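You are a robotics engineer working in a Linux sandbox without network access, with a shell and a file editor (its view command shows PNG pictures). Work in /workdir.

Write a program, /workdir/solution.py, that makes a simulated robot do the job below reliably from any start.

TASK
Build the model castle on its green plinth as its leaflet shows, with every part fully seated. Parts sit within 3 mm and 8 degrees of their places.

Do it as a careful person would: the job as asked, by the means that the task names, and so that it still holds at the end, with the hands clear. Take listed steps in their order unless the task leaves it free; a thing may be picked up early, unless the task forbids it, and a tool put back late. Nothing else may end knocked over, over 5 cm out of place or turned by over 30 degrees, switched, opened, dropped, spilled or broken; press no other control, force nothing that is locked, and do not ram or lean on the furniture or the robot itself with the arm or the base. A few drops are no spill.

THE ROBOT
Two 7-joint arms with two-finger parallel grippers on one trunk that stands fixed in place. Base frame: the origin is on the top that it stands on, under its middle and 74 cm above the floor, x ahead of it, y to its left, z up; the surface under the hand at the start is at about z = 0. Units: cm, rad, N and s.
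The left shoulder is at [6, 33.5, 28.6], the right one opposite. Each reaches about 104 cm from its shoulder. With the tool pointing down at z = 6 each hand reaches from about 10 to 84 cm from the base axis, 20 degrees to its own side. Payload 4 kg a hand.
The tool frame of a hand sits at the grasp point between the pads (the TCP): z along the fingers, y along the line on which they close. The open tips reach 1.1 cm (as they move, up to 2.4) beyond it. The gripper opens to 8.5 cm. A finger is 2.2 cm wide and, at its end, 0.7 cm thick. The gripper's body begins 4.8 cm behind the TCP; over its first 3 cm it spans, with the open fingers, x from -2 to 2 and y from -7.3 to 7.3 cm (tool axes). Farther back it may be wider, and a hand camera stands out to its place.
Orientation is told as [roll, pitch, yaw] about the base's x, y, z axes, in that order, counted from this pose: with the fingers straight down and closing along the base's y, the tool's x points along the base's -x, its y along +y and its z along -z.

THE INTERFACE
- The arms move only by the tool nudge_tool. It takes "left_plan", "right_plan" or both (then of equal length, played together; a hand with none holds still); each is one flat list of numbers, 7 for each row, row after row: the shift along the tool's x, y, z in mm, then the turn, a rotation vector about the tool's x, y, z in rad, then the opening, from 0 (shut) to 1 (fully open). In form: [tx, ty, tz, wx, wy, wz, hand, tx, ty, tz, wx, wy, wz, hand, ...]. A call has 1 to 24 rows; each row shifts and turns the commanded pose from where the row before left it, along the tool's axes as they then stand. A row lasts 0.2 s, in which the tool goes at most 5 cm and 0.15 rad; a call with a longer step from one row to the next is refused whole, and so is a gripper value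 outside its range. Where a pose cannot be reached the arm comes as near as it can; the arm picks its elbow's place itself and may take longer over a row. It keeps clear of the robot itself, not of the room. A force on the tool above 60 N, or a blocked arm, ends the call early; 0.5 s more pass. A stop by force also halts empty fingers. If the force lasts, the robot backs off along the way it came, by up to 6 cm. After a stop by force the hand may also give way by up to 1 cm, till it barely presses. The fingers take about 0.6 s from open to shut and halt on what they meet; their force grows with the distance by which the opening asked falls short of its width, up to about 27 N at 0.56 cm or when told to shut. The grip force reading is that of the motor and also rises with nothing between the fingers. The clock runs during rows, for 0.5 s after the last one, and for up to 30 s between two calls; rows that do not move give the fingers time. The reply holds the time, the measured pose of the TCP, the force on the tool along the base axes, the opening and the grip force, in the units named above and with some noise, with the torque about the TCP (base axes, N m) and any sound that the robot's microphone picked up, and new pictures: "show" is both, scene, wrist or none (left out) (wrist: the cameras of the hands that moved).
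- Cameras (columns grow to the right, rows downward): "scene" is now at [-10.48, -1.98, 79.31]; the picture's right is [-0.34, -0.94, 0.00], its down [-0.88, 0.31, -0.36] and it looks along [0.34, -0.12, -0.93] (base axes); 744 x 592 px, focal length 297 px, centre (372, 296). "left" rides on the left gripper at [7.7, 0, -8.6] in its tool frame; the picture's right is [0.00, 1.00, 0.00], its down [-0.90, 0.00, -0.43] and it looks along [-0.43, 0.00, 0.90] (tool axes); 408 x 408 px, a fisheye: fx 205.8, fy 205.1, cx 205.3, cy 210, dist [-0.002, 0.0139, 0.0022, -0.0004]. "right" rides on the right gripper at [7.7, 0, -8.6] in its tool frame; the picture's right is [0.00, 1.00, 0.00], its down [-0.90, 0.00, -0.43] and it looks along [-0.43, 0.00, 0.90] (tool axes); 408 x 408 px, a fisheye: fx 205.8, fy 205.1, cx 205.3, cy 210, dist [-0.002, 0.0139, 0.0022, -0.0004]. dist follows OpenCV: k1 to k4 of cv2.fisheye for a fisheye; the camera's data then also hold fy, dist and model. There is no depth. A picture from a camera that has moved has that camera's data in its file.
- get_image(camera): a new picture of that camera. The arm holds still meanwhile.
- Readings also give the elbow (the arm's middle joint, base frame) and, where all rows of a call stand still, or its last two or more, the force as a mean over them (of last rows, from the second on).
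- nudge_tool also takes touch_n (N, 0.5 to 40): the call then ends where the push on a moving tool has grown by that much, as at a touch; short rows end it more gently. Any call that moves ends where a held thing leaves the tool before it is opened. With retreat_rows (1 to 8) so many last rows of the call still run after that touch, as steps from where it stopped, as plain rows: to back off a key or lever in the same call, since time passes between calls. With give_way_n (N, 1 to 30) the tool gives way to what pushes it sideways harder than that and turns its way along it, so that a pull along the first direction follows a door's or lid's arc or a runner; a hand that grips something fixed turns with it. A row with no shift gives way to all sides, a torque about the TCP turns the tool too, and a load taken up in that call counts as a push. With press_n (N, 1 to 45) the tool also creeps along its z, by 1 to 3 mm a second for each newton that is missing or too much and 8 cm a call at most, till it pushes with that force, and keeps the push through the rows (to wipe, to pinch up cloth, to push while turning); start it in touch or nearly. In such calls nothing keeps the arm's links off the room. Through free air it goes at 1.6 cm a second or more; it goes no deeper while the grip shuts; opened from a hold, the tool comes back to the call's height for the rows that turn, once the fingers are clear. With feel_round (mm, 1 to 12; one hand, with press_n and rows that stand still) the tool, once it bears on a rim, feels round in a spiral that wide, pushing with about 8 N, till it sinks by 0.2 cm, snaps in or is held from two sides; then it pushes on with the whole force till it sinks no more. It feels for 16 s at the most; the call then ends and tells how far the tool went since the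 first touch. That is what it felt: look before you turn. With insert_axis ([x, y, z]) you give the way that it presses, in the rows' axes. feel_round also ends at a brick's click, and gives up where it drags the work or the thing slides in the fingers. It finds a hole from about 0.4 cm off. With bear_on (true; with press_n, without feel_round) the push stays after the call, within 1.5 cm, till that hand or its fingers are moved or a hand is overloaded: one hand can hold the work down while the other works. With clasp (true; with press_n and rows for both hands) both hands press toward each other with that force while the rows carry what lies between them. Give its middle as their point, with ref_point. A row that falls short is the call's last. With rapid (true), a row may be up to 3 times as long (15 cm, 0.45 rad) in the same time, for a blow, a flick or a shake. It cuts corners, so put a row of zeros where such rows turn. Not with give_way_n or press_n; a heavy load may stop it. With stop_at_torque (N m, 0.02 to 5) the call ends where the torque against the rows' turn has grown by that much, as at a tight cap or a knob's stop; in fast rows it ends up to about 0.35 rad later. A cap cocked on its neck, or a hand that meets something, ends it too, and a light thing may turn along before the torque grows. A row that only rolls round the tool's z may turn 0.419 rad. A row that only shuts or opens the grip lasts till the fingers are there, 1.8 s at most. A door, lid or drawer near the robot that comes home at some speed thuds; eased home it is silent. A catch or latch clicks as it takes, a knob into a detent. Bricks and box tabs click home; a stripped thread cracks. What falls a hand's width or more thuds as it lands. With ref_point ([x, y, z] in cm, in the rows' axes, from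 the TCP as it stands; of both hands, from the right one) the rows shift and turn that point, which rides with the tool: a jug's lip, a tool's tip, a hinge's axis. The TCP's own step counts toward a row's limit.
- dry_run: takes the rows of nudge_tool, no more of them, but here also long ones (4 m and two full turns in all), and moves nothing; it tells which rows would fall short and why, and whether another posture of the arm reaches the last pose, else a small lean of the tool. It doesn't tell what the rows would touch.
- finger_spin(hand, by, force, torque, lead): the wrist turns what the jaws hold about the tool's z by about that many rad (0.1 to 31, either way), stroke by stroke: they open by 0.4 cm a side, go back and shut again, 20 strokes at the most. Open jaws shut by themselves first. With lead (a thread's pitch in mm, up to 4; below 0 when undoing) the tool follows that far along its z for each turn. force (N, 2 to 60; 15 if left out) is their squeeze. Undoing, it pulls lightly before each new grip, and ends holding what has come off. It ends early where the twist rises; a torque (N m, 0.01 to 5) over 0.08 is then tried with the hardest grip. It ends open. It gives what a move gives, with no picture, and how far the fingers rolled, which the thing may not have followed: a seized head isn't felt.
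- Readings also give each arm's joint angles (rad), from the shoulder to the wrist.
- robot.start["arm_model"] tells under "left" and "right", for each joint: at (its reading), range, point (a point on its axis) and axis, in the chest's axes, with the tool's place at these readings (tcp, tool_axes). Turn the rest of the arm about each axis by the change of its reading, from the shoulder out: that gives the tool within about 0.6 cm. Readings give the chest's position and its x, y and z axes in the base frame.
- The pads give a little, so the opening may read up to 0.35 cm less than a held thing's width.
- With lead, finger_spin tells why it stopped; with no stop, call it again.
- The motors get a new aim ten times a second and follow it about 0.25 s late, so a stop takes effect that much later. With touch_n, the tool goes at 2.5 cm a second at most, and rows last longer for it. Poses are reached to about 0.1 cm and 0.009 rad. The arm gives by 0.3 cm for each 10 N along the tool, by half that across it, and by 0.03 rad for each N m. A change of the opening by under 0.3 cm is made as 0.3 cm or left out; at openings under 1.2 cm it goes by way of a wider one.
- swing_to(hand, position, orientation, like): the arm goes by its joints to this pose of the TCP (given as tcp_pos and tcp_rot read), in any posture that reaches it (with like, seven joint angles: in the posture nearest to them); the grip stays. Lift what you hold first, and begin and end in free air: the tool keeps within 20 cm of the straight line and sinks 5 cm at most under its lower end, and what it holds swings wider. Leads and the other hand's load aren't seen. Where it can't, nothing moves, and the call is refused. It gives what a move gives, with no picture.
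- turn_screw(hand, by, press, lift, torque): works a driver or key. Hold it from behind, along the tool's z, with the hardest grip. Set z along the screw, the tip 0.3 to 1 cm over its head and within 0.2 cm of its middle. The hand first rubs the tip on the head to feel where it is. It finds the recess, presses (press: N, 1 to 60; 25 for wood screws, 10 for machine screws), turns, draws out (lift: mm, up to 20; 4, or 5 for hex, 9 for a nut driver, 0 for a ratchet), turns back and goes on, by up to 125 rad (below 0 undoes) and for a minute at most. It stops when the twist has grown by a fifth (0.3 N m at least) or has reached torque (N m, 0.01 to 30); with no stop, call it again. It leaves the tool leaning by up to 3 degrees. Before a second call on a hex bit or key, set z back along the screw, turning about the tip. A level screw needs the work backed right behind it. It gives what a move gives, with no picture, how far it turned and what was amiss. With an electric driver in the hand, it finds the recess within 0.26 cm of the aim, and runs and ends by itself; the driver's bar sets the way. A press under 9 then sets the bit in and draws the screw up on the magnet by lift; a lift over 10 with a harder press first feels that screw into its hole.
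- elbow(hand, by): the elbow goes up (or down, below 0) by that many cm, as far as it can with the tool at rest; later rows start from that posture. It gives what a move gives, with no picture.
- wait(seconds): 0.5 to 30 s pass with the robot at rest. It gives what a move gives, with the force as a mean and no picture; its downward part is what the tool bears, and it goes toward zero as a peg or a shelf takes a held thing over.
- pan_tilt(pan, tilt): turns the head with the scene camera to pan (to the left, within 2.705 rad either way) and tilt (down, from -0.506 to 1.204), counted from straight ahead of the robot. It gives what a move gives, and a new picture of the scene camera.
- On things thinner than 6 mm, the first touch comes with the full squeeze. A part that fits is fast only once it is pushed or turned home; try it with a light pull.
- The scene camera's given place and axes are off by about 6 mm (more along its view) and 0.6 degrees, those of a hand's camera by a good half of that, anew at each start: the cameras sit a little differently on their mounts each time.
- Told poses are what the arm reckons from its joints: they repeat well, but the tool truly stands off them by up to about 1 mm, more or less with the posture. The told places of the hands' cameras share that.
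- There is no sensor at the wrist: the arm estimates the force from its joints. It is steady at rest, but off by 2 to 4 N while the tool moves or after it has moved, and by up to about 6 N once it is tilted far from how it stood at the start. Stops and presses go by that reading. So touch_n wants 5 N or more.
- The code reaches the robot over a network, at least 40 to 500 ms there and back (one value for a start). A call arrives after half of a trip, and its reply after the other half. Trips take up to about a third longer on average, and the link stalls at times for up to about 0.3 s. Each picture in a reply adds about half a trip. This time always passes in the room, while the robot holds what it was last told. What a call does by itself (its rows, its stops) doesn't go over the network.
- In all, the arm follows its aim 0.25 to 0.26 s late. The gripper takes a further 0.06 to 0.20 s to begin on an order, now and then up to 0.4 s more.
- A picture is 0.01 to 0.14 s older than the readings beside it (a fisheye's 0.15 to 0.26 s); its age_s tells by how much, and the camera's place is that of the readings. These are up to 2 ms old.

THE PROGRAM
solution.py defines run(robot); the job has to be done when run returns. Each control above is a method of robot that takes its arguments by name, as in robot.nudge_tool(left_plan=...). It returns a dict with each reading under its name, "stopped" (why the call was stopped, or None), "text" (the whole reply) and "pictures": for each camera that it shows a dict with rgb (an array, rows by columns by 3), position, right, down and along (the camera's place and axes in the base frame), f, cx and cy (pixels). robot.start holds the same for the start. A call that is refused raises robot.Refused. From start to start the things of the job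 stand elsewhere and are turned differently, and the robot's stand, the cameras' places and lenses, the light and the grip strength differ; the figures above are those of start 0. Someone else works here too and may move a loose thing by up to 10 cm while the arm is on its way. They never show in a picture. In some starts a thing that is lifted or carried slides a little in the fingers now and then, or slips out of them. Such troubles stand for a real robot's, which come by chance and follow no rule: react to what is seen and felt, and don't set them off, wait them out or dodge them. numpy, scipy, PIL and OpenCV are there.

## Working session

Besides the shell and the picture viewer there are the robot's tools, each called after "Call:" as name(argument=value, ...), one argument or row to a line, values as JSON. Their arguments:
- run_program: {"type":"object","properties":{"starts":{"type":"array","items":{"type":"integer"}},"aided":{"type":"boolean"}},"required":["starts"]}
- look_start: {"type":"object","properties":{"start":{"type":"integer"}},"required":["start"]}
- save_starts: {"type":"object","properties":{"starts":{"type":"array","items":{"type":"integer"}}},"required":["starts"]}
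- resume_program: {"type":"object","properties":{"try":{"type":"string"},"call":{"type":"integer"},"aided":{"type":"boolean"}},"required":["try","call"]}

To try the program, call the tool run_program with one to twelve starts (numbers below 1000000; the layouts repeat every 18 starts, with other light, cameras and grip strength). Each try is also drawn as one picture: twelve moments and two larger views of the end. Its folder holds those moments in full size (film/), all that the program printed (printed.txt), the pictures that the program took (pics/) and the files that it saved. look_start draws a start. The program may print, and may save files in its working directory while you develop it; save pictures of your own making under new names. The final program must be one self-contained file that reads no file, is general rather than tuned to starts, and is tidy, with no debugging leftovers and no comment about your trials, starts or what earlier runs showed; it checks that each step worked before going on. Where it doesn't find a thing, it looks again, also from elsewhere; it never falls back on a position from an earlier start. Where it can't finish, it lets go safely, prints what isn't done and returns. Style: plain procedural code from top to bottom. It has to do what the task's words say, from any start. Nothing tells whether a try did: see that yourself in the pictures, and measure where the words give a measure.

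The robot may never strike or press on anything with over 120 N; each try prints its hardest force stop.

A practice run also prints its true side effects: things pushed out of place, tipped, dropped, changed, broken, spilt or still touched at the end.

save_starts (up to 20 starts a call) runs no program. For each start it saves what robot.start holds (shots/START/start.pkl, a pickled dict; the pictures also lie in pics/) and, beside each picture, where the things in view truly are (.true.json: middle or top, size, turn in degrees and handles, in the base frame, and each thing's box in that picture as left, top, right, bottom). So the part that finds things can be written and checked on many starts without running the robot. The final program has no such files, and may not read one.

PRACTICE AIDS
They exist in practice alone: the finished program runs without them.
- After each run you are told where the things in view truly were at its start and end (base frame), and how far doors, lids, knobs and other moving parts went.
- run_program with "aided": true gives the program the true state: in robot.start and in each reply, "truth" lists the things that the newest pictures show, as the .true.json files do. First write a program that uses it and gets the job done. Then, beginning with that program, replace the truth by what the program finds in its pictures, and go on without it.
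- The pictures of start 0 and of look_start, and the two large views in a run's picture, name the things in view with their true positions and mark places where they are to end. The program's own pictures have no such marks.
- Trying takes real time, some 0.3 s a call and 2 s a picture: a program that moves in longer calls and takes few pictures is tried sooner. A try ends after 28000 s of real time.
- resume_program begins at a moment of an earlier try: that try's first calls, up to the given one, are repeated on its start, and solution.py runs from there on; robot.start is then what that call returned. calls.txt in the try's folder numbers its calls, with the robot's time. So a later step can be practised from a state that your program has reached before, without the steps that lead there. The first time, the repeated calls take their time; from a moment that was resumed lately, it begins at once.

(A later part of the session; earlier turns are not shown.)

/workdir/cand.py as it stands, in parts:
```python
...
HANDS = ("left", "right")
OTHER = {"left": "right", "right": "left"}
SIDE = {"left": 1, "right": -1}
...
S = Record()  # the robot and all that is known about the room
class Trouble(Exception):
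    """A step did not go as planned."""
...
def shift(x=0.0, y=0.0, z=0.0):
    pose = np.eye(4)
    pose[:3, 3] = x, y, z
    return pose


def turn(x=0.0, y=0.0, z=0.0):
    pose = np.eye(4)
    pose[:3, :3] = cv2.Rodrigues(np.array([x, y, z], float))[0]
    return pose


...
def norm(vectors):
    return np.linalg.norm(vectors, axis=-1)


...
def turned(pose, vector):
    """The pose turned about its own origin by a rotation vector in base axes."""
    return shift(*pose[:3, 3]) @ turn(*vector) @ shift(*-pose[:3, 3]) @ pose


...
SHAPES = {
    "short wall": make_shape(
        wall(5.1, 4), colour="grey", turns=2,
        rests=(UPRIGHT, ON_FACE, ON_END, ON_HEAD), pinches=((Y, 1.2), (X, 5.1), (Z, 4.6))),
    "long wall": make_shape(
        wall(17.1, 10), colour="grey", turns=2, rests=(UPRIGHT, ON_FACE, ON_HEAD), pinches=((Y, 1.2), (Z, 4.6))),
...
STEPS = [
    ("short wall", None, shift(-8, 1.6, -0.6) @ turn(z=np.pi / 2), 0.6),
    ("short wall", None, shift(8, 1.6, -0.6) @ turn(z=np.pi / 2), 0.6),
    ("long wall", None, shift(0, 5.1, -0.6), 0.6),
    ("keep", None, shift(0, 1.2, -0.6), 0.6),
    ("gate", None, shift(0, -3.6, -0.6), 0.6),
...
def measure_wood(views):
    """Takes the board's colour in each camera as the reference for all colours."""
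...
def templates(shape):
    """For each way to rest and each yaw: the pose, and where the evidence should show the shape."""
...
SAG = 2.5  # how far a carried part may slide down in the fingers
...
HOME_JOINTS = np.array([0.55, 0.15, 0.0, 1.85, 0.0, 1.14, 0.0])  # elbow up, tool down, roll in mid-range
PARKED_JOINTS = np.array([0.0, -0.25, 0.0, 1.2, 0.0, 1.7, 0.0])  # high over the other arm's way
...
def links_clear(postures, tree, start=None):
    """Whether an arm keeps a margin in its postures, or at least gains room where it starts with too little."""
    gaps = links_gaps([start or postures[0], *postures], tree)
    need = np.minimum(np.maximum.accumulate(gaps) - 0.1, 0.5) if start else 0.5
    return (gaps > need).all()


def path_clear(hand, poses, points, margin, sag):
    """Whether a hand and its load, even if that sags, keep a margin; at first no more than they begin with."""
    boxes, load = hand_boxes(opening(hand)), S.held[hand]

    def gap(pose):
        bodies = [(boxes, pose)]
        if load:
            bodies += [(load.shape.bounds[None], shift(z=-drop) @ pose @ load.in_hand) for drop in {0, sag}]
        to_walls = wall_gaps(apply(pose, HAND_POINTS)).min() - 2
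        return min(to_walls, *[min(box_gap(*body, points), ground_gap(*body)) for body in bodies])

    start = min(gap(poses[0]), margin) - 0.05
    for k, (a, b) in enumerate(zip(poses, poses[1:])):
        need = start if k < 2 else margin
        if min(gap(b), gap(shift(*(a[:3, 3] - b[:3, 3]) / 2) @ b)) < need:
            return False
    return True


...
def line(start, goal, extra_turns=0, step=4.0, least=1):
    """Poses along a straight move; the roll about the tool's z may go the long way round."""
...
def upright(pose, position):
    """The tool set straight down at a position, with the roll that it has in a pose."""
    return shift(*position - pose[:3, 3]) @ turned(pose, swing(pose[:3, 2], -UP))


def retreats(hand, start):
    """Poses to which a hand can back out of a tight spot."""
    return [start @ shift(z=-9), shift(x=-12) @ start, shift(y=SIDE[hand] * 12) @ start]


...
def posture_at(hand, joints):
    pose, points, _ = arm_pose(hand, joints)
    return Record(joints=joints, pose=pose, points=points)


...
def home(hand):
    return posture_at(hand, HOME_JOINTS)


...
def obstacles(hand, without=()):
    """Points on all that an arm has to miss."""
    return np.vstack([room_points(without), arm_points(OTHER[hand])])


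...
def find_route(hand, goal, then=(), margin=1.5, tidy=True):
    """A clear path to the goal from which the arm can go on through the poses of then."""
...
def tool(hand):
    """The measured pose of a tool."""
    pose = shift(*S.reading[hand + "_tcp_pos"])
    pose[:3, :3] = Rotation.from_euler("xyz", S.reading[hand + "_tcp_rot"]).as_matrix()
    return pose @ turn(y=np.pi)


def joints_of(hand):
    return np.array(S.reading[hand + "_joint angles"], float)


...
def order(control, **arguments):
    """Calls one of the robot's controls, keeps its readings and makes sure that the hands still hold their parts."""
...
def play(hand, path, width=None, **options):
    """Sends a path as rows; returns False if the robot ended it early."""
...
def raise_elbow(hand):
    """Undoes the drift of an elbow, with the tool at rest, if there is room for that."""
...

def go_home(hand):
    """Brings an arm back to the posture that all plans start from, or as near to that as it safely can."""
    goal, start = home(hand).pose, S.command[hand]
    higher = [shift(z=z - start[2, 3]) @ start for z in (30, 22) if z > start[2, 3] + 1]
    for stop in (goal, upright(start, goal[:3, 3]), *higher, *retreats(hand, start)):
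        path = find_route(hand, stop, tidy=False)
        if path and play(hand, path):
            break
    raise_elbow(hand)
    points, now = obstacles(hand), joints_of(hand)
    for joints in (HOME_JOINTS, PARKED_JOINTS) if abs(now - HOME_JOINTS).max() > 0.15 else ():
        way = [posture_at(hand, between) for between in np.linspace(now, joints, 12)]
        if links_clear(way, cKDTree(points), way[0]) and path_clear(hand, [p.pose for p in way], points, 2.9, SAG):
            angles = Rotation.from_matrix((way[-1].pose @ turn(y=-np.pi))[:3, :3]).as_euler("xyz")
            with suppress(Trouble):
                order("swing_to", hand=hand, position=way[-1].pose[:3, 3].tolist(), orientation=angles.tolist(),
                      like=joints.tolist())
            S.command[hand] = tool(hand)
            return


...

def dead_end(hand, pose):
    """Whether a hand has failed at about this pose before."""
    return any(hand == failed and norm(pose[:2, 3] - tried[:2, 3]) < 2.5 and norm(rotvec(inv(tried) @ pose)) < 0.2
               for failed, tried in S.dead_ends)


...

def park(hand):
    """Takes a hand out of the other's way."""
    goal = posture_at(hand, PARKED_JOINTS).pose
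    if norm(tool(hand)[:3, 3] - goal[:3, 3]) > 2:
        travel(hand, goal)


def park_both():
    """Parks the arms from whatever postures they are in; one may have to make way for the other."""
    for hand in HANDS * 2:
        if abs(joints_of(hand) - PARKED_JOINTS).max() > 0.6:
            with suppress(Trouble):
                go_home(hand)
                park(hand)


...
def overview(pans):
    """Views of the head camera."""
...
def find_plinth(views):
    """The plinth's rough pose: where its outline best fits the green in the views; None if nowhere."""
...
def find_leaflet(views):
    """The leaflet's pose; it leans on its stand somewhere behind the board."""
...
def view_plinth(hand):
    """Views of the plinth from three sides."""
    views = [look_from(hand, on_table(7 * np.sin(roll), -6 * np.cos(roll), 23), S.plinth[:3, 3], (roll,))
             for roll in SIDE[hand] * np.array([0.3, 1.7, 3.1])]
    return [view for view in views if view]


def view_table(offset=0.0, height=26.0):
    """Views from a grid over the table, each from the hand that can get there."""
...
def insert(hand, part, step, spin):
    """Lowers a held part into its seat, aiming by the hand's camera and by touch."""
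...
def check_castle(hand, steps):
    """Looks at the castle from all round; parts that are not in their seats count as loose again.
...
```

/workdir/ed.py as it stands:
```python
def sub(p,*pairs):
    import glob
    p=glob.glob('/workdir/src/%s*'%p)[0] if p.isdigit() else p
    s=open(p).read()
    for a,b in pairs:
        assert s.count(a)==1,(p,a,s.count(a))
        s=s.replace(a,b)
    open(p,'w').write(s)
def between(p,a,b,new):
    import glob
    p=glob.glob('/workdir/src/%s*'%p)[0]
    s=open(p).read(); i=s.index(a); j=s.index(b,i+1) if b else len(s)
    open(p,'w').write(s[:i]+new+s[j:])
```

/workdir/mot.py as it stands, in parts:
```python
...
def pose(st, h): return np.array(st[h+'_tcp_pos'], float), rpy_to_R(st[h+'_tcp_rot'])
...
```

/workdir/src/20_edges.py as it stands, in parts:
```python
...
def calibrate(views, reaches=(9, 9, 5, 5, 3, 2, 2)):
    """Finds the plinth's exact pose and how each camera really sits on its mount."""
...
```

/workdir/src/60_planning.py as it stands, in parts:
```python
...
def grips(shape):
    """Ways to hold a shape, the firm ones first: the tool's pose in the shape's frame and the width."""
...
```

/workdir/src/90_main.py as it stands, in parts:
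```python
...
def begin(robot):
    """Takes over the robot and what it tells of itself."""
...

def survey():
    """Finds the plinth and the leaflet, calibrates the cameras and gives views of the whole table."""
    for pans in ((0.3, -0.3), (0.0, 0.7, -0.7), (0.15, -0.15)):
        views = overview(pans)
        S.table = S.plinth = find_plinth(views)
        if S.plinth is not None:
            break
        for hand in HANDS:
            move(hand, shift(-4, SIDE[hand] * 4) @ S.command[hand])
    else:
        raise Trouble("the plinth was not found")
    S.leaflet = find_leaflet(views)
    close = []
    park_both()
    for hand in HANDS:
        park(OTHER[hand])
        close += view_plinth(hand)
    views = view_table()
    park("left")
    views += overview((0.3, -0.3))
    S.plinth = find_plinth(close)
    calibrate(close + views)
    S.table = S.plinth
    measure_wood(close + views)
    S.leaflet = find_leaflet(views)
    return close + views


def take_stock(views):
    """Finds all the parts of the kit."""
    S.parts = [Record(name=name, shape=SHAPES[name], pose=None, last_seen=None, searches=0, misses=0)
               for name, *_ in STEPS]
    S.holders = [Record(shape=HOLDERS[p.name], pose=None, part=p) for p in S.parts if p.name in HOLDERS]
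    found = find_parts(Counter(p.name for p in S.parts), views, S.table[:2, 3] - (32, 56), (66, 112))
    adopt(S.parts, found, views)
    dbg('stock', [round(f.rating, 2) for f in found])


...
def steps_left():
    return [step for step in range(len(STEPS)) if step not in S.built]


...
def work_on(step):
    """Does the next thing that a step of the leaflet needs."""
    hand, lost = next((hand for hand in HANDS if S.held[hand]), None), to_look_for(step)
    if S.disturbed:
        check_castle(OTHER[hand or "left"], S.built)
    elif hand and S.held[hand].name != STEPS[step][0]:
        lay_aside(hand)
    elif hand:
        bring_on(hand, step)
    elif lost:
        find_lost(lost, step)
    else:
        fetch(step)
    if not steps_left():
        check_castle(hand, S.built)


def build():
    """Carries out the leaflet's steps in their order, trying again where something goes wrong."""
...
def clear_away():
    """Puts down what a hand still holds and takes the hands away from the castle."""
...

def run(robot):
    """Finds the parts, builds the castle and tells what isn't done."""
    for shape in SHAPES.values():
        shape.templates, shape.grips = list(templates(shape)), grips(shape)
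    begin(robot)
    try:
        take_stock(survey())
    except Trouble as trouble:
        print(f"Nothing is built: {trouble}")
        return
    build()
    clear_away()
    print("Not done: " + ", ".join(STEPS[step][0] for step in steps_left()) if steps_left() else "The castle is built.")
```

```bash
cd /workdir && python3 - <<'E'
import sys; sys.path.insert(0,'/workdir')
from ed import *
between('40','def go_home','def dead_end','''def edge_home(hand):
    """Moves a tool to its home, or else a bit of the way out of the spot that it is in."""
    goal, start = home(hand).pose, S.command[hand]
    higher = [shift(z=z - start[2, 3]) @ start for z in (30, 22) if z > start[2, 3] + 1]
    around = [shift(*np.random.normal(size=3) * 7) @ turned(start, np.random.normal(size=3) * 0.3) for _ in range(30)]
    around.sort(key=lambda stop: norm(stop[:3, 3] - goal[:3, 3]) + 20 * norm(stop[:3, 2] - goal[:3, 2]))
    plain = [goal, upright(start, goal[:3, 3]), *higher, *retreats(hand, start)]
    for stop, margin in [*product(plain, [1.5]), *product([goal, *around], [0.8])]:
        path = find_route(hand, stop, margin=margin, tidy=False)
        if path and play(hand, path):
            return


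def swing_home(hand):
    """Swings an arm into its home or parked posture if the way is wide open; tells whether it is in one of them."""
    points, now = obstacles(hand), joints_of(hand)
    if abs(now - HOME_JOINTS).max() < 0.15:
        return True
    for joints in (HOME_JOINTS, PARKED_JOINTS):
        way = [posture_at(hand, between) for between in np.linspace(now, joints, 12)]
        if links_clear(way, cKDTree(points), way[0]) and path_clear(hand, [p.pose for p in way], points, 2.9, SAG):
            angles = Rotation.from_matrix((way[-1].pose @ turn(y=-np.pi))[:3, :3]).as_euler("xyz")
            dbg('swing', hand, joints_of(hand), joints)
            with suppress(Trouble):
                order("swing_to", hand=hand, position=way[-1].pose[:3, 3].tolist(), orientation=angles.tolist(),
                      like=joints.tolist())
            S.command[hand] = tool(hand)
            return abs(joints_of(hand) - joints).max() < 0.6
    return False


def go_home(hand):
    """Brings an arm back to the posture that all plans start from, or as near to that as it safely can."""
    for _ in range(3):
        edge_home(hand)
        raise_elbow(hand)
        if swing_home(hand):
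            return


def open_route(hand, goal, then=(), margin=1.5):
    """A path to a pose in free air, or None; to get one, this arm and then the other may have to go home."""
    raise_elbow(hand)
    path = find_route(hand, goal, then, margin)
    if path is None:
        go_home(hand)
        path = find_route(hand, goal, then, margin, tidy=False)
    return path


def travel(hand, goal, then=(), margin=1.5):
    """Goes to a pose in free air, round whatever is in the way; a pose that it can't get to is noted."""
    path = open_route(hand, goal, then, margin)
    if path is None or not play(hand, path):
        if path is None or not S.reading["stopped"]:
            S.dead_ends.append((hand, goal))
        raise Trouble(f"the {hand} hand did not get there: {path and S.reading['stopped'] or 'no way'}")


'''.replace("to get one, this arm and then the other may have to go home.","the arm may have to go home first to get one."))
between('40','def park(hand)','def park_both','''def park(hand):
    """Takes a hand out of the other's way, as far as it can get; the other may have to make way for it."""
    goal = posture_at(hand, PARKED_JOINTS).pose
    if norm(tool(hand)[:3, 3] - goal[:3, 3]) > 2:
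        path = open_route(hand, goal)
        if path is None:
            dbg('make way for', hand)
            go_home(OTHER[hand])
            path = open_route(hand, goal)
        if path and not play(hand, path) and S.reading["stopped"]:
            raise Trouble(f"the {hand} hand did not get there: {S.reading['stopped']}")


''')
sub('40',('''        if min(gap(b), gap(shift(*(a[:3, 3] - b[:3, 3]) / 2) @ b)) < need:''','''        if any(gap(pose) < need for pose in line(a, b, least=2)):'''))
between('90','def survey','def take_stock','''def find_table():
    """Finds the plinth and the leaflet with the head's camera; tells whether it did."""
    for pans in ((0.3, -0.3), (0.0, 0.7, -0.7), (0.15, -0.15)):
        views = overview(pans)
        S.table = S.plinth = find_plinth(views)
        if S.plinth is not None:
            S.leaflet = find_leaflet(views)
            return True
        for hand in HANDS:
            play(hand, line(S.command[hand], shift(-4, SIDE[hand] * 4) @ S.command[hand]))
    return False


def survey():
    """Calibrates the cameras on the plinth and gives views of the whole table."""
    close = []
    park_both()
    for hand in HANDS:
        park(OTHER[hand])
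        close += view_plinth(hand)
    plinth = find_plinth(close) if close else None
    if plinth is None:
        raise Trouble("the hands' cameras did not see the plinth")
    views = view_table()
    park("left")
    views += overview((0.3, -0.3))
    S.plinth = plinth
    calibrate(close + views)
    S.table = S.plinth
    measure_wood(close + views)
    S.leaflet = find_leaflet(views)
    return close + views


''')
between('90','def run(robot)',None,'''def run(robot):
    """Finds the parts, builds the castle and tells what isn't done."""
    for shape in SHAPES.values():
        shape.templates, shape.grips = list(templates(shape)), grips(shape)
    begin(robot)
    if not find_table():
        print("Nothing is built: the plinth was not found.")
        return
    build()
    clear_away()
    left = [STEPS[step][0] for step in steps_left()]
    print("Not done: " + ", ".join(left) if left else "The castle is built.")
''')
sub('90',('''    if S.disturbed:
        check_castle(OTHER''','''    if not S.parts:
        take_stock(survey())
    elif S.disturbed:
        check_castle(OTHER'''))
E
sed -n '/^def work_on/,/^def clear_away/p' src/90_main.py; python3 lint.py
```

```text
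def work_on(step):
    """Does the next thing that a step of the leaflet needs."""
    hand, lost = next((hand for hand in HANDS if S.held[hand]), None), to_look_for(step)
    if not S.parts:
        take_stock(survey())
    elif S.disturbed:
        check_castle(OTHER[hand or "left"], S.built)
    elif hand and S.held[hand].name != STEPS[step][0]:
        lay_aside(hand)
    elif hand:
        bring_on(hand, step)
    elif lost:
        find_lost(lost, step)
    else:
        fetch(step)
    if not steps_left():
        check_castle(hand, S.built)


def build():
    """Carries out the leaflet's steps in their order, trying again where something goes wrong."""
    tries, told = Counter(), set()
    while steps_left() and tries[steps_left()[0]] < 30:
        step = steps_left()[0]
        if not tries[step]:
            dbg('STEP', step, STEPS[step][0])
            S.dead_ends = []
        tries[step] += 1
        try:
            work_on(step)
        except Trouble as trouble:
            if (step, str(trouble)) not in told:
                told.add((step, str(trouble)))
                print(f"{STEPS[step][0]}: {trouble}")
            with suppress(Trouble):
                recover()


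def clear_away():
2446 lines
unused var evidence level
```

```bash
cd /workdir && ls && wc -l src/*.py
```

```text
__pycache__
build.py
cache
cam.py
cand.py
dev.py
devinit.py
devrun.py
devsol.py
e2.py
e3.py
e4.py
e5.py
ed.py
exp1.py
fake.py
findtest.py
fitplinth.py
ft1.txt
ft2.txt
inspstat.py
kin.py
lint.py
meas.py
mont.py
mot.py
o1
o2
ov.py
pics
plantest.py
pt_a.txt
pt_b.txt
ratestat.py
refpose.py
runs
rv.py
scen.json
seatstat.py
seatstat2.py
shots
slides.py
slips.py
sol_026.py
solution.py
src
src_bak10
src_bak6
src_bak7
src_bak8
src_bak9
start0
summ.py
survey_exp.py
sv.py
t1.py
t10.py
t11.py
t12.py
t13.py
t14.py
t15.py
t16.py
t17.py
t18.py
t19.py
t2.py
t20.py
t21.py
t22.py
t23.py
t24.py
t25.py
t26.py
t27.py
t3.py
t30.py
t31.py
t32.py
t33.py
t34.py
t35.py
t36.py
t37.py
t38.py
t4.py
t5.py
t6.py
t7.py
t8.py
t8b.py
t8c.py
t8d.py
t8e.py
t9.py
tr.py
v
    86 src/00_head.py
   185 src/10_shapes.py
   214 src/20_edges.py
   378 src/30_finding.py
   445 src/40_arm.py
   110 src/50_looking.py
   301 src/60_planning.py
   593 src/70_handling.py
   166 src/90_main.py
  2478 total
```

```bash
cd /workdir && cat src/00_head.py src/40_arm.py
```

```text
"""Builds the model castle on its plinth, step by step as the leaflet shows.

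Lengths are in cm, angles in rad, poses are 4 x 4 matrices in the base frame.
"""
from collections import Counter
from contextlib import suppress
from functools import cache
from itertools import islice, product
from types import SimpleNamespace as Record

import cv2
import numpy as np
from scipy import ndimage
from scipy.optimize import LinearConstraint, linprog, milp
from scipy.spatial import cKDTree
from scipy.spatial.transform import Rotation

HANDS = ("left", "right")
OTHER = {"left": "right", "right": "left"}
SIDE = {"left": 1, "right": -1}
UP = np.array([0.0, 0.0, 1.0])

S = Record()  # the robot and all that is known about the room


class Trouble(Exception):
    """A step did not go as planned."""


# ---------------------------------------------------------------- poses

def shift(x=0.0, y=0.0, z=0.0):
    pose = np.eye(4)
    pose[:3, 3] = x, y, z
    return pose


def turn(x=0.0, y=0.0, z=0.0):
    pose = np.eye(4)
    pose[:3, :3] = cv2.Rodrigues(np.array([x, y, z], float))[0]
    return pose


def frame(x_axis, y_axis, z_axis, origin):
    pose = np.eye(4)
    pose[:3] = np.array([x_axis, y_axis, z_axis, origin]).T
    return pose


def inv(pose):
    return frame(*pose[:3, :3], -pose[:3, 3] @ pose[:3, :3])


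def apply(pose, points):
    return np.asarray(points, float) @ pose[:3, :3].T + pose[:3, 3]


def rotvec(pose):
    return Rotation.from_matrix(pose[:3, :3]).as_rotvec()


def norm(vectors):
    return np.linalg.norm(vectors, axis=-1)


def unit(vectors):
    return vectors / (norm(vectors)[..., None] + 1e-12)


def swing(a, b):
    """The rotation vector of the shortest turn from direction a to direction b."""
    axis = np.cross(a, b)
    if norm(axis) < 1e-6 and a @ b < 0:
        axis = np.cross(a, [0.6, 0.7, 0.4]) * 1e-6
    return unit(axis) * np.arctan2(norm(axis), a @ b)


def turned(pose, vector):
    """The pose turned about its own origin by a rotation vector in base axes."""
    return shift(*pose[:3, 3]) @ turn(*vector) @ shift(*-pose[:3, 3]) @ pose


def pointing_down(position, yaw=0.0):
    return shift(*position) @ turn(z=yaw) @ turn(y=np.pi)


# ---------------------------------------------------------------- the arms and what they must miss

FULL_OPENING = 8.5
ARM_RADIUS = 5.0
JOINT_MARGIN = 0.08
SAG = 2.5  # how far a carried part may slide down in the fingers
CORNERS = np.array(list(product((0, 1), repeat=3)))
BOX_EDGES = np.array([p for p in product(np.linspace(0, 1, 8), repeat=3) if sum(c in (0, 1) for c in p) >= 2])
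HAND_POINTS = np.array([(9, 0, -12), (9, 0, -8), (0, 6, -6), (0, -6, -6), (0, 4, 1), (0, -4, 1)])
HOME_JOINTS = np.array([0.55, 0.15, 0.0, 1.85, 0.0, 1.14, 0.0])  # elbow up, tool down, roll in mid-range
PARKED_JOINTS = np.array([0.0, -0.25, 0.0, 1.2, 0.0, 1.7, 0.0])  # high over the other arm's way


def arm_pose(hand, joints):
    """The tool's pose, and a point and the axis of each joint."""
    model, pose = S.arm_model[hand], shift(*S.chest)
    points, axes = [], []
    for axis, point, at, angle in zip(model["axis"], model["point"], model["at"], joints):
        points.append(pose[:3, :3] @ point + pose[:3, 3])
        axes.append(pose[:3, :3] @ axis)
        step = turn(*axis * (angle - at))
        step[:3, 3] = point - step[:3, :3] @ point
        pose = pose @ step
    return pose @ frame(*model["tool_axes"], model["tcp"]), np.array(points), np.array(axes)


def follow(hand, joints, path):
    """The postures in which the arm follows a path of tool poses; None where it cannot."""
    low, high = S.arm_model[hand]["range"].T
    low, high = np.minimum(low + JOINT_MARGIN, joints - 0.01), np.maximum(high - JOINT_MARGIN, joints + 0.01)
    low[[3, 5]] = np.minimum(0.25, joints[[3, 5]] - 0.01)  # elbow and wrist never straighten
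    high[2] = min(high[2], max(1.8, abs(joints[2]) + 0.2))  # nor does the upper arm wind up
    low[2] = -high[2]
    postures = []
    for goal in path:
        for _ in range(6):
            pose, points, axes = arm_pose(hand, joints)
            spin = cv2.Rodrigues(goal[:3, :3] @ pose[:3, :3].T)[0].ravel()
            error = np.r_[(goal[:3, 3] - pose[:3, 3]) / 30, spin]
            if norm(error) < 0.004:
                break
            rates = np.vstack([np.cross(axes, pose[:3, 3] - points).T / 30, axes.T])
            joints = joints + rates.T @ np.linalg.solve(rates @ rates.T + 1e-3 * np.eye(6), error)
        if norm(error) > 0.01 or (joints < low).any() or (joints > high).any():
            return None
        postures.append(Record(joints=joints, pose=goal, points=points))
    return postures


def tip_reach(width):
    """How far the finger tips stand beyond the TCP at an opening."""
    return np.sqrt(5.715 ** 2 - (width / 2 - 0.49) ** 2) - 3.25


def hand_boxes(width, wider=None):
    """The hand as boxes (x, y and z ranges, tool frame), the fingers' eight first; these sweep from width to wider."""
    wider = wider or width
    near, far, tip, short = width / 2, wider / 2, tip_reach(width), tip_reach(wider)
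    finger = [[(-1.1, 1.1), (near, far + 0.7), (short - 3.75, tip)],
              [(-0.8, 0.8), (near + 0.7, far + 1.35), (short - 3.75, tip - 0.55)],
              [(-1.5, 1.5), (near + 0.1, far + 3.1), (-4.8, tip - 3.95)],
              [(-1.0, 1.0), (near + 1.0, min(far + 5.0, 7.3)), (-4.8, tip - 5.7)]]
    mirrored = [[x, (-y[1], -y[0]), z] for x, y, z in finger]
    body = [[(-2.0, 2.0), (-6.2 - far / 4, 6.2 + far / 4), (-9.3, -4.8)],
            [(-3.8, 3.8), (-4.0, 4.0), (-20.0, -7.5)],
            [(3.8, 10.0), (-2.2, 2.2), (-13.5, -7.5)],  # the camera
            [(3.8, 7.4), (-4.7, 4.7), (-16.4, -13.8)],  # the housing behind it
            [(-5.5, -3.8), (-1.8, 1.8), (-12.2, -8.1)]]  # the box across from it
    return np.array(finger + mirrored + body)


def box_points(boxes, step):
    """Points on the faces of boxes."""
    points = []
    for box in boxes:
        grid = np.stack(np.meshgrid(*[np.linspace(a, b, int((b - a) / step) + 2) for a, b in box]), -1)
        grid = grid.reshape(-1, 3)
        points.append(grid[((grid == box[:, 0]) | (grid == box[:, 1])).any(1)])
    return np.vstack(points)


def box_gap(boxes, pose, points):
    """The least distance from the points to boxes that ride with a pose; below 0 inside."""
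    local = apply(inv(pose), points)
    local = local[((local > boxes[:, :, 0].min(0) - 3) & (local < boxes[:, :, 1].max(0) + 3)).all(1)]
    if not len(local):
        return 3.0
    out = np.maximum(boxes[:, None, :, 0] - local, local - boxes[:, None, :, 1])
    return (norm(np.maximum(out, 0)) + np.minimum(out.max(2), 0)).min()


def ground(points, inset=0.0):
    """The height of the table, the board or the plinth under points, with their edges drawn in by inset."""
    local = apply(inv(S.plinth), points)[..., :2]
    on_plinth = (abs(local) < PLINTH.bounds[:2, 1] - inset).all(-1)
    on_board = (abs(local - BOARD_MIDDLE) < BOARD_SIZE / 2 - inset).all(-1)
    return np.select([on_plinth, on_board], [PLINTH_TOP, BOARD_TOP])


def ground_gap(boxes, pose):
    """How far boxes that ride with a pose stay above the table and the board."""
    points = apply(pose, (boxes[:, None, :, 0] + BOX_EDGES * np.diff(boxes)[:, None, :, 0]).reshape(-1, 3))
    return (points[:, 2] - ground(points)).min()


def link_balls(points, pose):
    """Middles of the balls that stand for upper arm, forearm and wrist."""
    ends = [points[1], points[3], points[5], apply(pose, [0, 0, -19])]
    return np.vstack([np.linspace(a, b, n)[1:] for a, b, n in zip(ends, ends[1:], (12, 9, 4))])


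def arm_points(hand, posture=None, bare=False):
    """Points on an arm, its hand and what that holds."""
    if posture is None:
        posture = Record(pose=tool(hand), points=arm_pose(hand, joints_of(hand))[1])
    around = unit(np.vstack([CORNERS - 0.5, np.eye(3), -np.eye(3)])) * ARM_RADIUS
    links = (link_balls(posture.points, posture.pose)[:, None] + around).reshape(-1, 3)
    points = [links, apply(posture.pose, box_points(hand_boxes(opening(hand)), 0.7))]
    if S.held[hand] and not bare:
        points.append(apply(posture.pose @ S.held[hand].in_hand, S.held[hand].shape.skin))
    return np.vstack(points)


def robot_points():
    """Points on the trunk and on the columns under the shoulders."""
    angles = np.linspace(0, 2 * np.pi, 30, endpoint=False)
    ring = np.c_[np.cos(angles), np.sin(angles), 0 * angles]
    points = [ring * (4.8 if z < 20 else 5.9) + (6, y, z) for y in (-33, 33) for z in np.arange(0, 35, 1.0)]
    points += [ring * 4.6 + (0, 0, z) for z in np.arange(0, 6, 1.0)]
    points += [ring * 2.2 + (-z / 6, 0, z) for z in np.arange(6, 80, 2.0)]
    return np.vstack(points + [box_points(np.array([[(-12, 8.5), (-2.6, 2.6), (5, 10.5)]]), 1.0)])


def room_points(without=()):
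    """Points on everything that stands on the table."""
    without = (*without, *S.held.values())
    things = [p for p in S.parts + S.holders if p.pose is not None and not any(p is q for q in without)]
    clamps = box_points(np.array([[(-12.4, 12.4), (-8.4, 8.4), (-0.7, -0.6)]]), 1.0)
    plinth = apply(S.plinth, np.vstack([PLINTH.skin[PLINTH.skin[:, 2] > -0.5], clamps]))
    leaflet = apply(S.leaflet, LEAFLET.skin)
    stand = [leaflet[abs(LEAFLET.skin[:, 0]) > 20.7] * (1, 1, share) for share in np.arange(0, 1, 0.1)]
    return np.vstack([S.robot_points, plinth, leaflet, *stand, *[apply(p.pose, p.shape.skin) for p in things]])


def wall_gaps(points):
    """How far points stay from the shelf and from the walls that rise at the table's right and far edges."""
    u, v, _ = np.moveaxis(apply(inv(S.table), points), -1, 0)
    shelf = np.hypot(np.maximum(SHELF_FRONT - v, 0), np.maximum(SHELF_UNDERSIDE - points[..., 2], 0))
    stud = np.interp(v, (-26, -16), (0, 2))  # the right wall's frame stands out beside the table
    return np.min([TABLE_SIZE[0] / 2 - stud - u, TABLE_SIZE[1] / 2 - v, shelf], 0)


def links_gaps(postures, tree):
    """How much room an arm has in each of its postures."""
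    balls = np.array([link_balls(p.points, p.pose) for p in postures])
    own_shoulder = norm(balls - postures[0].points[1]) < 13
    things = np.where(own_shoulder, np.inf, tree.query(balls, distance_upper_bound=2 * ARM_RADIUS)[0])
    to_other = balls - postures[0].points[1] * (1, -1, 1)  # the robot keeps an arm well away from the other's shoulder
    to_other[..., 2] = to_other[..., 2].clip(0)
    return np.min([things, norm(to_other) - 7.5, wall_gaps(balls) - 1, balls[..., 2] - 2], 0).min(1) - ARM_RADIUS


def links_clear(postures, tree, start=None):
    """Whether an arm keeps a margin in its postures, or at least gains room where it starts with too little."""
    gaps = links_gaps([start or postures[0], *postures], tree)
    need = np.minimum(np.maximum.accumulate(gaps) - 0.1, 0.5) if start else 0.5
    return (gaps > need).all()


def path_clear(hand, poses, points, margin, sag):
    """Whether a hand and its load, even if that sags, keep a margin; at first no more than they begin with."""
    boxes, load = hand_boxes(opening(hand)), S.held[hand]

    def gap(pose):
        bodies = [(boxes, pose)]
        if load:
            bodies += [(load.shape.bounds[None], shift(z=-drop) @ pose @ load.in_hand) for drop in {0, sag}]
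        to_walls = wall_gaps(apply(pose, HAND_POINTS)).min() - 2
        return min(to_walls, *[min(box_gap(*body, points), ground_gap(*body)) for body in bodies])

    start = min(gap(poses[0]), margin) - 0.05
    for k, (a, b) in enumerate(zip(poses, poses[1:])):
        need = start if k < 2 else margin
        if any(gap(pose) < need for pose in line(a, b, least=2)):
            return False
    return True


# ---------------------------------------------------------------- moving

def line(start, goal, extra_turns=0, step=4.0, least=1):
    """Poses along a straight move; the roll about the tool's z may go the long way round."""
    lean = swing(start[:3, 2], goal[:3, 2])
    rest = inv(turn(*lean) @ start) @ goal
    roll = np.arctan2(rest[1, 0], rest[0, 0]) + 2 * np.pi * extra_turns
    way = goal[:3, 3] - start[:3, 3]
    count = max(least, int(np.ceil(max(norm(way) / step, np.hypot(norm(lean), roll) / 0.135))))
    return [shift(*way * s) @ turned(start, lean * s) @ turn(z=roll * s) for s in np.arange(1, count + 1) / count]


def upright(pose, position):
    """The tool set straight down at a position, with the roll that it has in a pose."""
    return shift(*position - pose[:3, 3]) @ turned(pose, swing(pose[:3, 2], -UP))


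def retreats(hand, start):
    """Poses to which a hand can back out of a tight spot."""
    return [start @ shift(z=-9), shift(x=-12) @ start, shift(y=SIDE[hand] * 12) @ start]


def routes(hand, start, goal):
    """Ways from one pose in free air to another, the plain ones first."""
    a, b, hub = start[:3, 3], goal[:3, 3], home(hand).pose[:3, 3]
    over = [[p + UP * max(z - p[2], 0) for p in (a, b)] for z in (20, 27, 35)]
    plans = [([], [])]
    plans += [([shift(*p - a) @ start], [shift(*q - b) @ goal]) for p, q in over]
    plans += [([upright(start, hub)], [upright(goal, hub)])]
    plans += [([shift(*p - a) @ start, upright(start, hub)], [upright(goal, hub), shift(*q - b) @ goal])
              for p, q in over[::2]]
    plans += [([back], []) for back in retreats(hand, start)]
    for before, after in plans:
        stops = [start, *before, *after, goal]
        for extra in (0, 1, -1):
            path = []
            for k, (p, q) in enumerate(zip(stops, stops[1:])):
                if not np.allclose(p, q) or k == len(before):
                    path += line(p, q, extra if k == len(before) else 0)
            yield path


def posture_at(hand, joints):
    pose, points, _ = arm_pose(hand, joints)
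    return Record(joints=joints, pose=pose, points=points)


def swivel(posture):
    """How far an arm's elbow has drifted round the line from shoulder to wrist, from straight up."""
    shoulder, elbow, wrist = posture.points[1::2]
    return norm(swing(*unit(np.cross(wrist - shoulder, [UP, elbow - shoulder]))))


def home(hand):
    return posture_at(hand, HOME_JOINTS)


def reach(hand, goal, tree=None, then=()):
    """The posture in which an arm that sets out from home has its tool at the goal and can go on, or None."""
    start = home(hand)
    for extra in (0, 1, -1):
        way = line(start.pose, goal, extra)[::-3][::-1]
        postures = follow(hand, start.joints, [*way, *then])
        if postures:
            return postures[len(way) - 1] if tree is None or links_clear(postures[len(way) - 1:], tree) else None
    return None


def obstacles(hand, without=()):
    """Points on all that an arm has to miss."""
    return np.vstack([room_points(without), arm_points(OTHER[hand])])


def paced(postures, gently):
    """A path through postures in rows so short that the arm has no cause to pick another place for its elbow."""
    most = 0.05 if gently else 0.18
    return [pose for a, b in zip(postures, postures[1:])
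            for pose in line(a.pose, b.pose, least=int(abs(b.joints - a.joints).max() / most) + 1)]


def find_route(hand, goal, then=(), margin=1.5, tidy=True):
    """A clear path to the goal from which the arm can go on through the poses of then."""
    points = obstacles(hand)
    tree, now = cKDTree(points), posture_at(hand, joints_of(hand))
    now.pose = S.command[hand]
    for path in routes(hand, now.pose, goal):
        postures = follow(hand, now.joints, [*path, *then])
        if not postures or tidy and swivel(postures[-1]) > 0.6 or not links_clear(postures, tree, now):
            continue
        if path_clear(hand, [now.pose, *path], points, margin, SAG if tidy else 0):
            return paced([now, *postures[:len(path)]], gently=S.held[hand] and S.held[hand].by_its_edge)
    return None


def tool(hand):
    """The measured pose of a tool."""
    pose = shift(*S.reading[hand + "_tcp_pos"])
    pose[:3, :3] = Rotation.from_euler("xyz", S.reading[hand + "_tcp_rot"]).as_matrix()
    return pose @ turn(y=np.pi)


def joints_of(hand):
    return np.array(S.reading[hand + "_joint angles"], float)


def opening(hand):
    return min(S.reading[hand + "_grip_width"], FULL_OPENING)


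def order(control, **arguments):
    """Calls one of the robot's controls, keeps its readings and makes sure that the hands still hold their parts."""
    try:
        S.reading = getattr(S.robot, control)(**arguments)
    except S.robot.Refused as refusal:
        raise Trouble(f"{control} was refused: {refusal}") from None
    if "left the tool" in str(S.reading["stopped"]):
        S.reading = {**S.robot.wait(seconds=1), "stopped": S.reading["stopped"]}  # the fingers are still closing
    for hand, part in S.held.items():
        if part and opening(hand) < 0.08:
            S.held[hand] = None
            if not holder_of(part):
                lose(part, tool(hand)[:3, 3])
            raise Trouble(f"the {part.name} has slipped out of the {hand} hand")


def play(hand, path, width=None, **options):
    """Sends a path as rows; returns False if the robot ended it early."""
    if width is not None:
        S.grip[hand] = float(np.clip(width / FULL_OPENING, 0, 1))
    for first in range(0, len(path), 24):
        rows = []
        for pose in path[first:first + 24]:
            step = inv(S.command[hand]) @ pose
            rows += [*step[:3, 3] * 10, *rotvec(step), S.grip[hand]]
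            S.command[hand] = pose
        order("nudge_tool", **{hand + "_plan": [round(float(v), 6) for v in rows]}, **options)
        ended = S.reading["stopped"] or "out of reach" in S.reading["text"]
        lag = inv(S.command[hand]) @ tool(hand)
        share = 1 if ended or options or norm(lag[:3, 3]) > 0.25 else 0.5  # small lags are mostly play in the joints
        S.command[hand] = S.command[hand] @ shift(*lag[:3, 3] * share) @ turn(*rotvec(lag) * share)
        if ended:
            S.disturbed |= bool(S.reading["stopped"] and not options)
            return False
    return True


def move(hand, goal, width=None, step=4.0):
    """A straight move that is expected to meet nothing."""
    if not play(hand, line(S.command[hand], goal, step=step), width):
        raise Trouble(f"the {hand} hand did not get there: {S.reading['stopped'] or 'out of reach'}")


def raise_elbow(hand):
    """Undoes the drift of an elbow, with the tool at rest, if there is room for that."""
    way = [posture_at(hand, joints_of(hand))]
    for _ in range(40):
        pose, points, axes = arm_pose(hand, way[-1].joints)
        spare = np.linalg.svd(np.vstack([np.cross(axes, pose[:3, 3] - points).T, axes.T]))[2][-1]
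        both_ways = [posture_at(hand, way[-1].joints + step * spare) for step in (0.08, -0.08)]
        way.append(max(both_ways, key=lambda posture: posture.points[3, 2]))
    now, top = way[0], way[-1]
    better = abs(top.joints[2]) < abs(now.joints[2]) and top.points[3, 2] > now.points[3, 2] + 1
    if swivel(now) > 0.3 and better and links_clear(way[::2], cKDTree(obstacles(hand)), now):
        dbg('elbow', hand, joints_of(hand))
        order("elbow", hand=hand, by=30)
        S.command[hand] = tool(hand)


def edge_home(hand):
    """Moves a tool to its home, or else a bit of the way out of the spot that it is in."""
    goal, start = home(hand).pose, S.command[hand]
    higher = [shift(z=z - start[2, 3]) @ start for z in (30, 22) if z > start[2, 3] + 1]
    around = [shift(*np.random.normal(size=3) * 7) @ turned(start, np.random.normal(size=3) * 0.3) for _ in range(30)]
    around.sort(key=lambda stop: norm(stop[:3, 3] - goal[:3, 3]) + 20 * norm(stop[:3, 2] - goal[:3, 2]))
    plain = [goal, upright(start, goal[:3, 3]), *higher, *retreats(hand, start)]
    for stop, margin in [*product(plain, [1.5]), *product([goal, *around], [0.8])]:
        path = find_route(hand, stop, margin=margin, tidy=False)
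        if path and play(hand, path):
            return


def swing_home(hand):
    """Swings an arm into its home or parked posture if the way is wide open; tells whether it is in one of them."""
    points, now = obstacles(hand), joints_of(hand)
    if abs(now - HOME_JOINTS).max() < 0.15:
        return True
    for joints in (HOME_JOINTS, PARKED_JOINTS):
        way = [posture_at(hand, between) for between in np.linspace(now, joints, 12)]
        if links_clear(way, cKDTree(points), way[0]) and path_clear(hand, [p.pose for p in way], points, 2.9, SAG):
            angles = Rotation.from_matrix((way[-1].pose @ turn(y=-np.pi))[:3, :3]).as_euler("xyz")
            dbg('swing', hand, joints_of(hand), joints)
            with suppress(Trouble):
                order("swing_to", hand=hand, position=way[-1].pose[:3, 3].tolist(), orientation=angles.tolist(),
                      like=joints.tolist())
            S.command[hand] = tool(hand)
            return abs(joints_of(hand) - joints).max() < 0.6
    return False


def go_home(hand):
    """Brings an arm back to the posture that all plans start from, or as near to that as it safely can."""
    for _ in range(3):
        edge_home(hand)
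        raise_elbow(hand)
        if swing_home(hand):
            return


def open_route(hand, goal, then=(), margin=1.5):
    """A path to a pose in free air, or None; the arm may have to go home first to get one."""
    raise_elbow(hand)
    path = find_route(hand, goal, then, margin)
    if path is None:
        go_home(hand)
        path = find_route(hand, goal, then, margin, tidy=False)
    return path


def travel(hand, goal, then=(), margin=1.5):
    """Goes to a pose in free air, round whatever is in the way; a pose that it can't get to is noted."""
    path = open_route(hand, goal, then, margin)
    if path is None or not play(hand, path):
        if path is None or not S.reading["stopped"]:
            S.dead_ends.append((hand, goal))
        raise Trouble(f"the {hand} hand did not get there: {path and S.reading['stopped'] or 'no way'}")


def dead_end(hand, pose):
    """Whether a hand has failed at about this pose before."""
    return any(hand == failed and norm(pose[:2, 3] - tried[:2, 3]) < 2.5 and norm(rotvec(inv(tried) @ pose)) < 0.2
               for failed, tried in S.dead_ends)


def set_fingers(hand, width):
    play(hand, [S.command[hand]], width)


def park(hand):
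    """Takes a hand out of the other's way, as far as it can get; the other may have to make way for it."""
    goal = posture_at(hand, PARKED_JOINTS).pose
    if norm(tool(hand)[:3, 3] - goal[:3, 3]) > 2:
        path = open_route(hand, goal)
        if path is None:
            dbg('make way for', hand)
            go_home(OTHER[hand])
            path = open_route(hand, goal)
        if path and not play(hand, path) and S.reading["stopped"]:
            raise Trouble(f"the {hand} hand did not get there: {S.reading['stopped']}")


def park_both():
    """Parks the arms from whatever postures they are in; one may have to make way for the other."""
    for hand in HANDS * 2:
        if abs(joints_of(hand) - PARKED_JOINTS).max() > 0.6:
            with suppress(Trouble):
                go_home(hand)
                park(hand)
```

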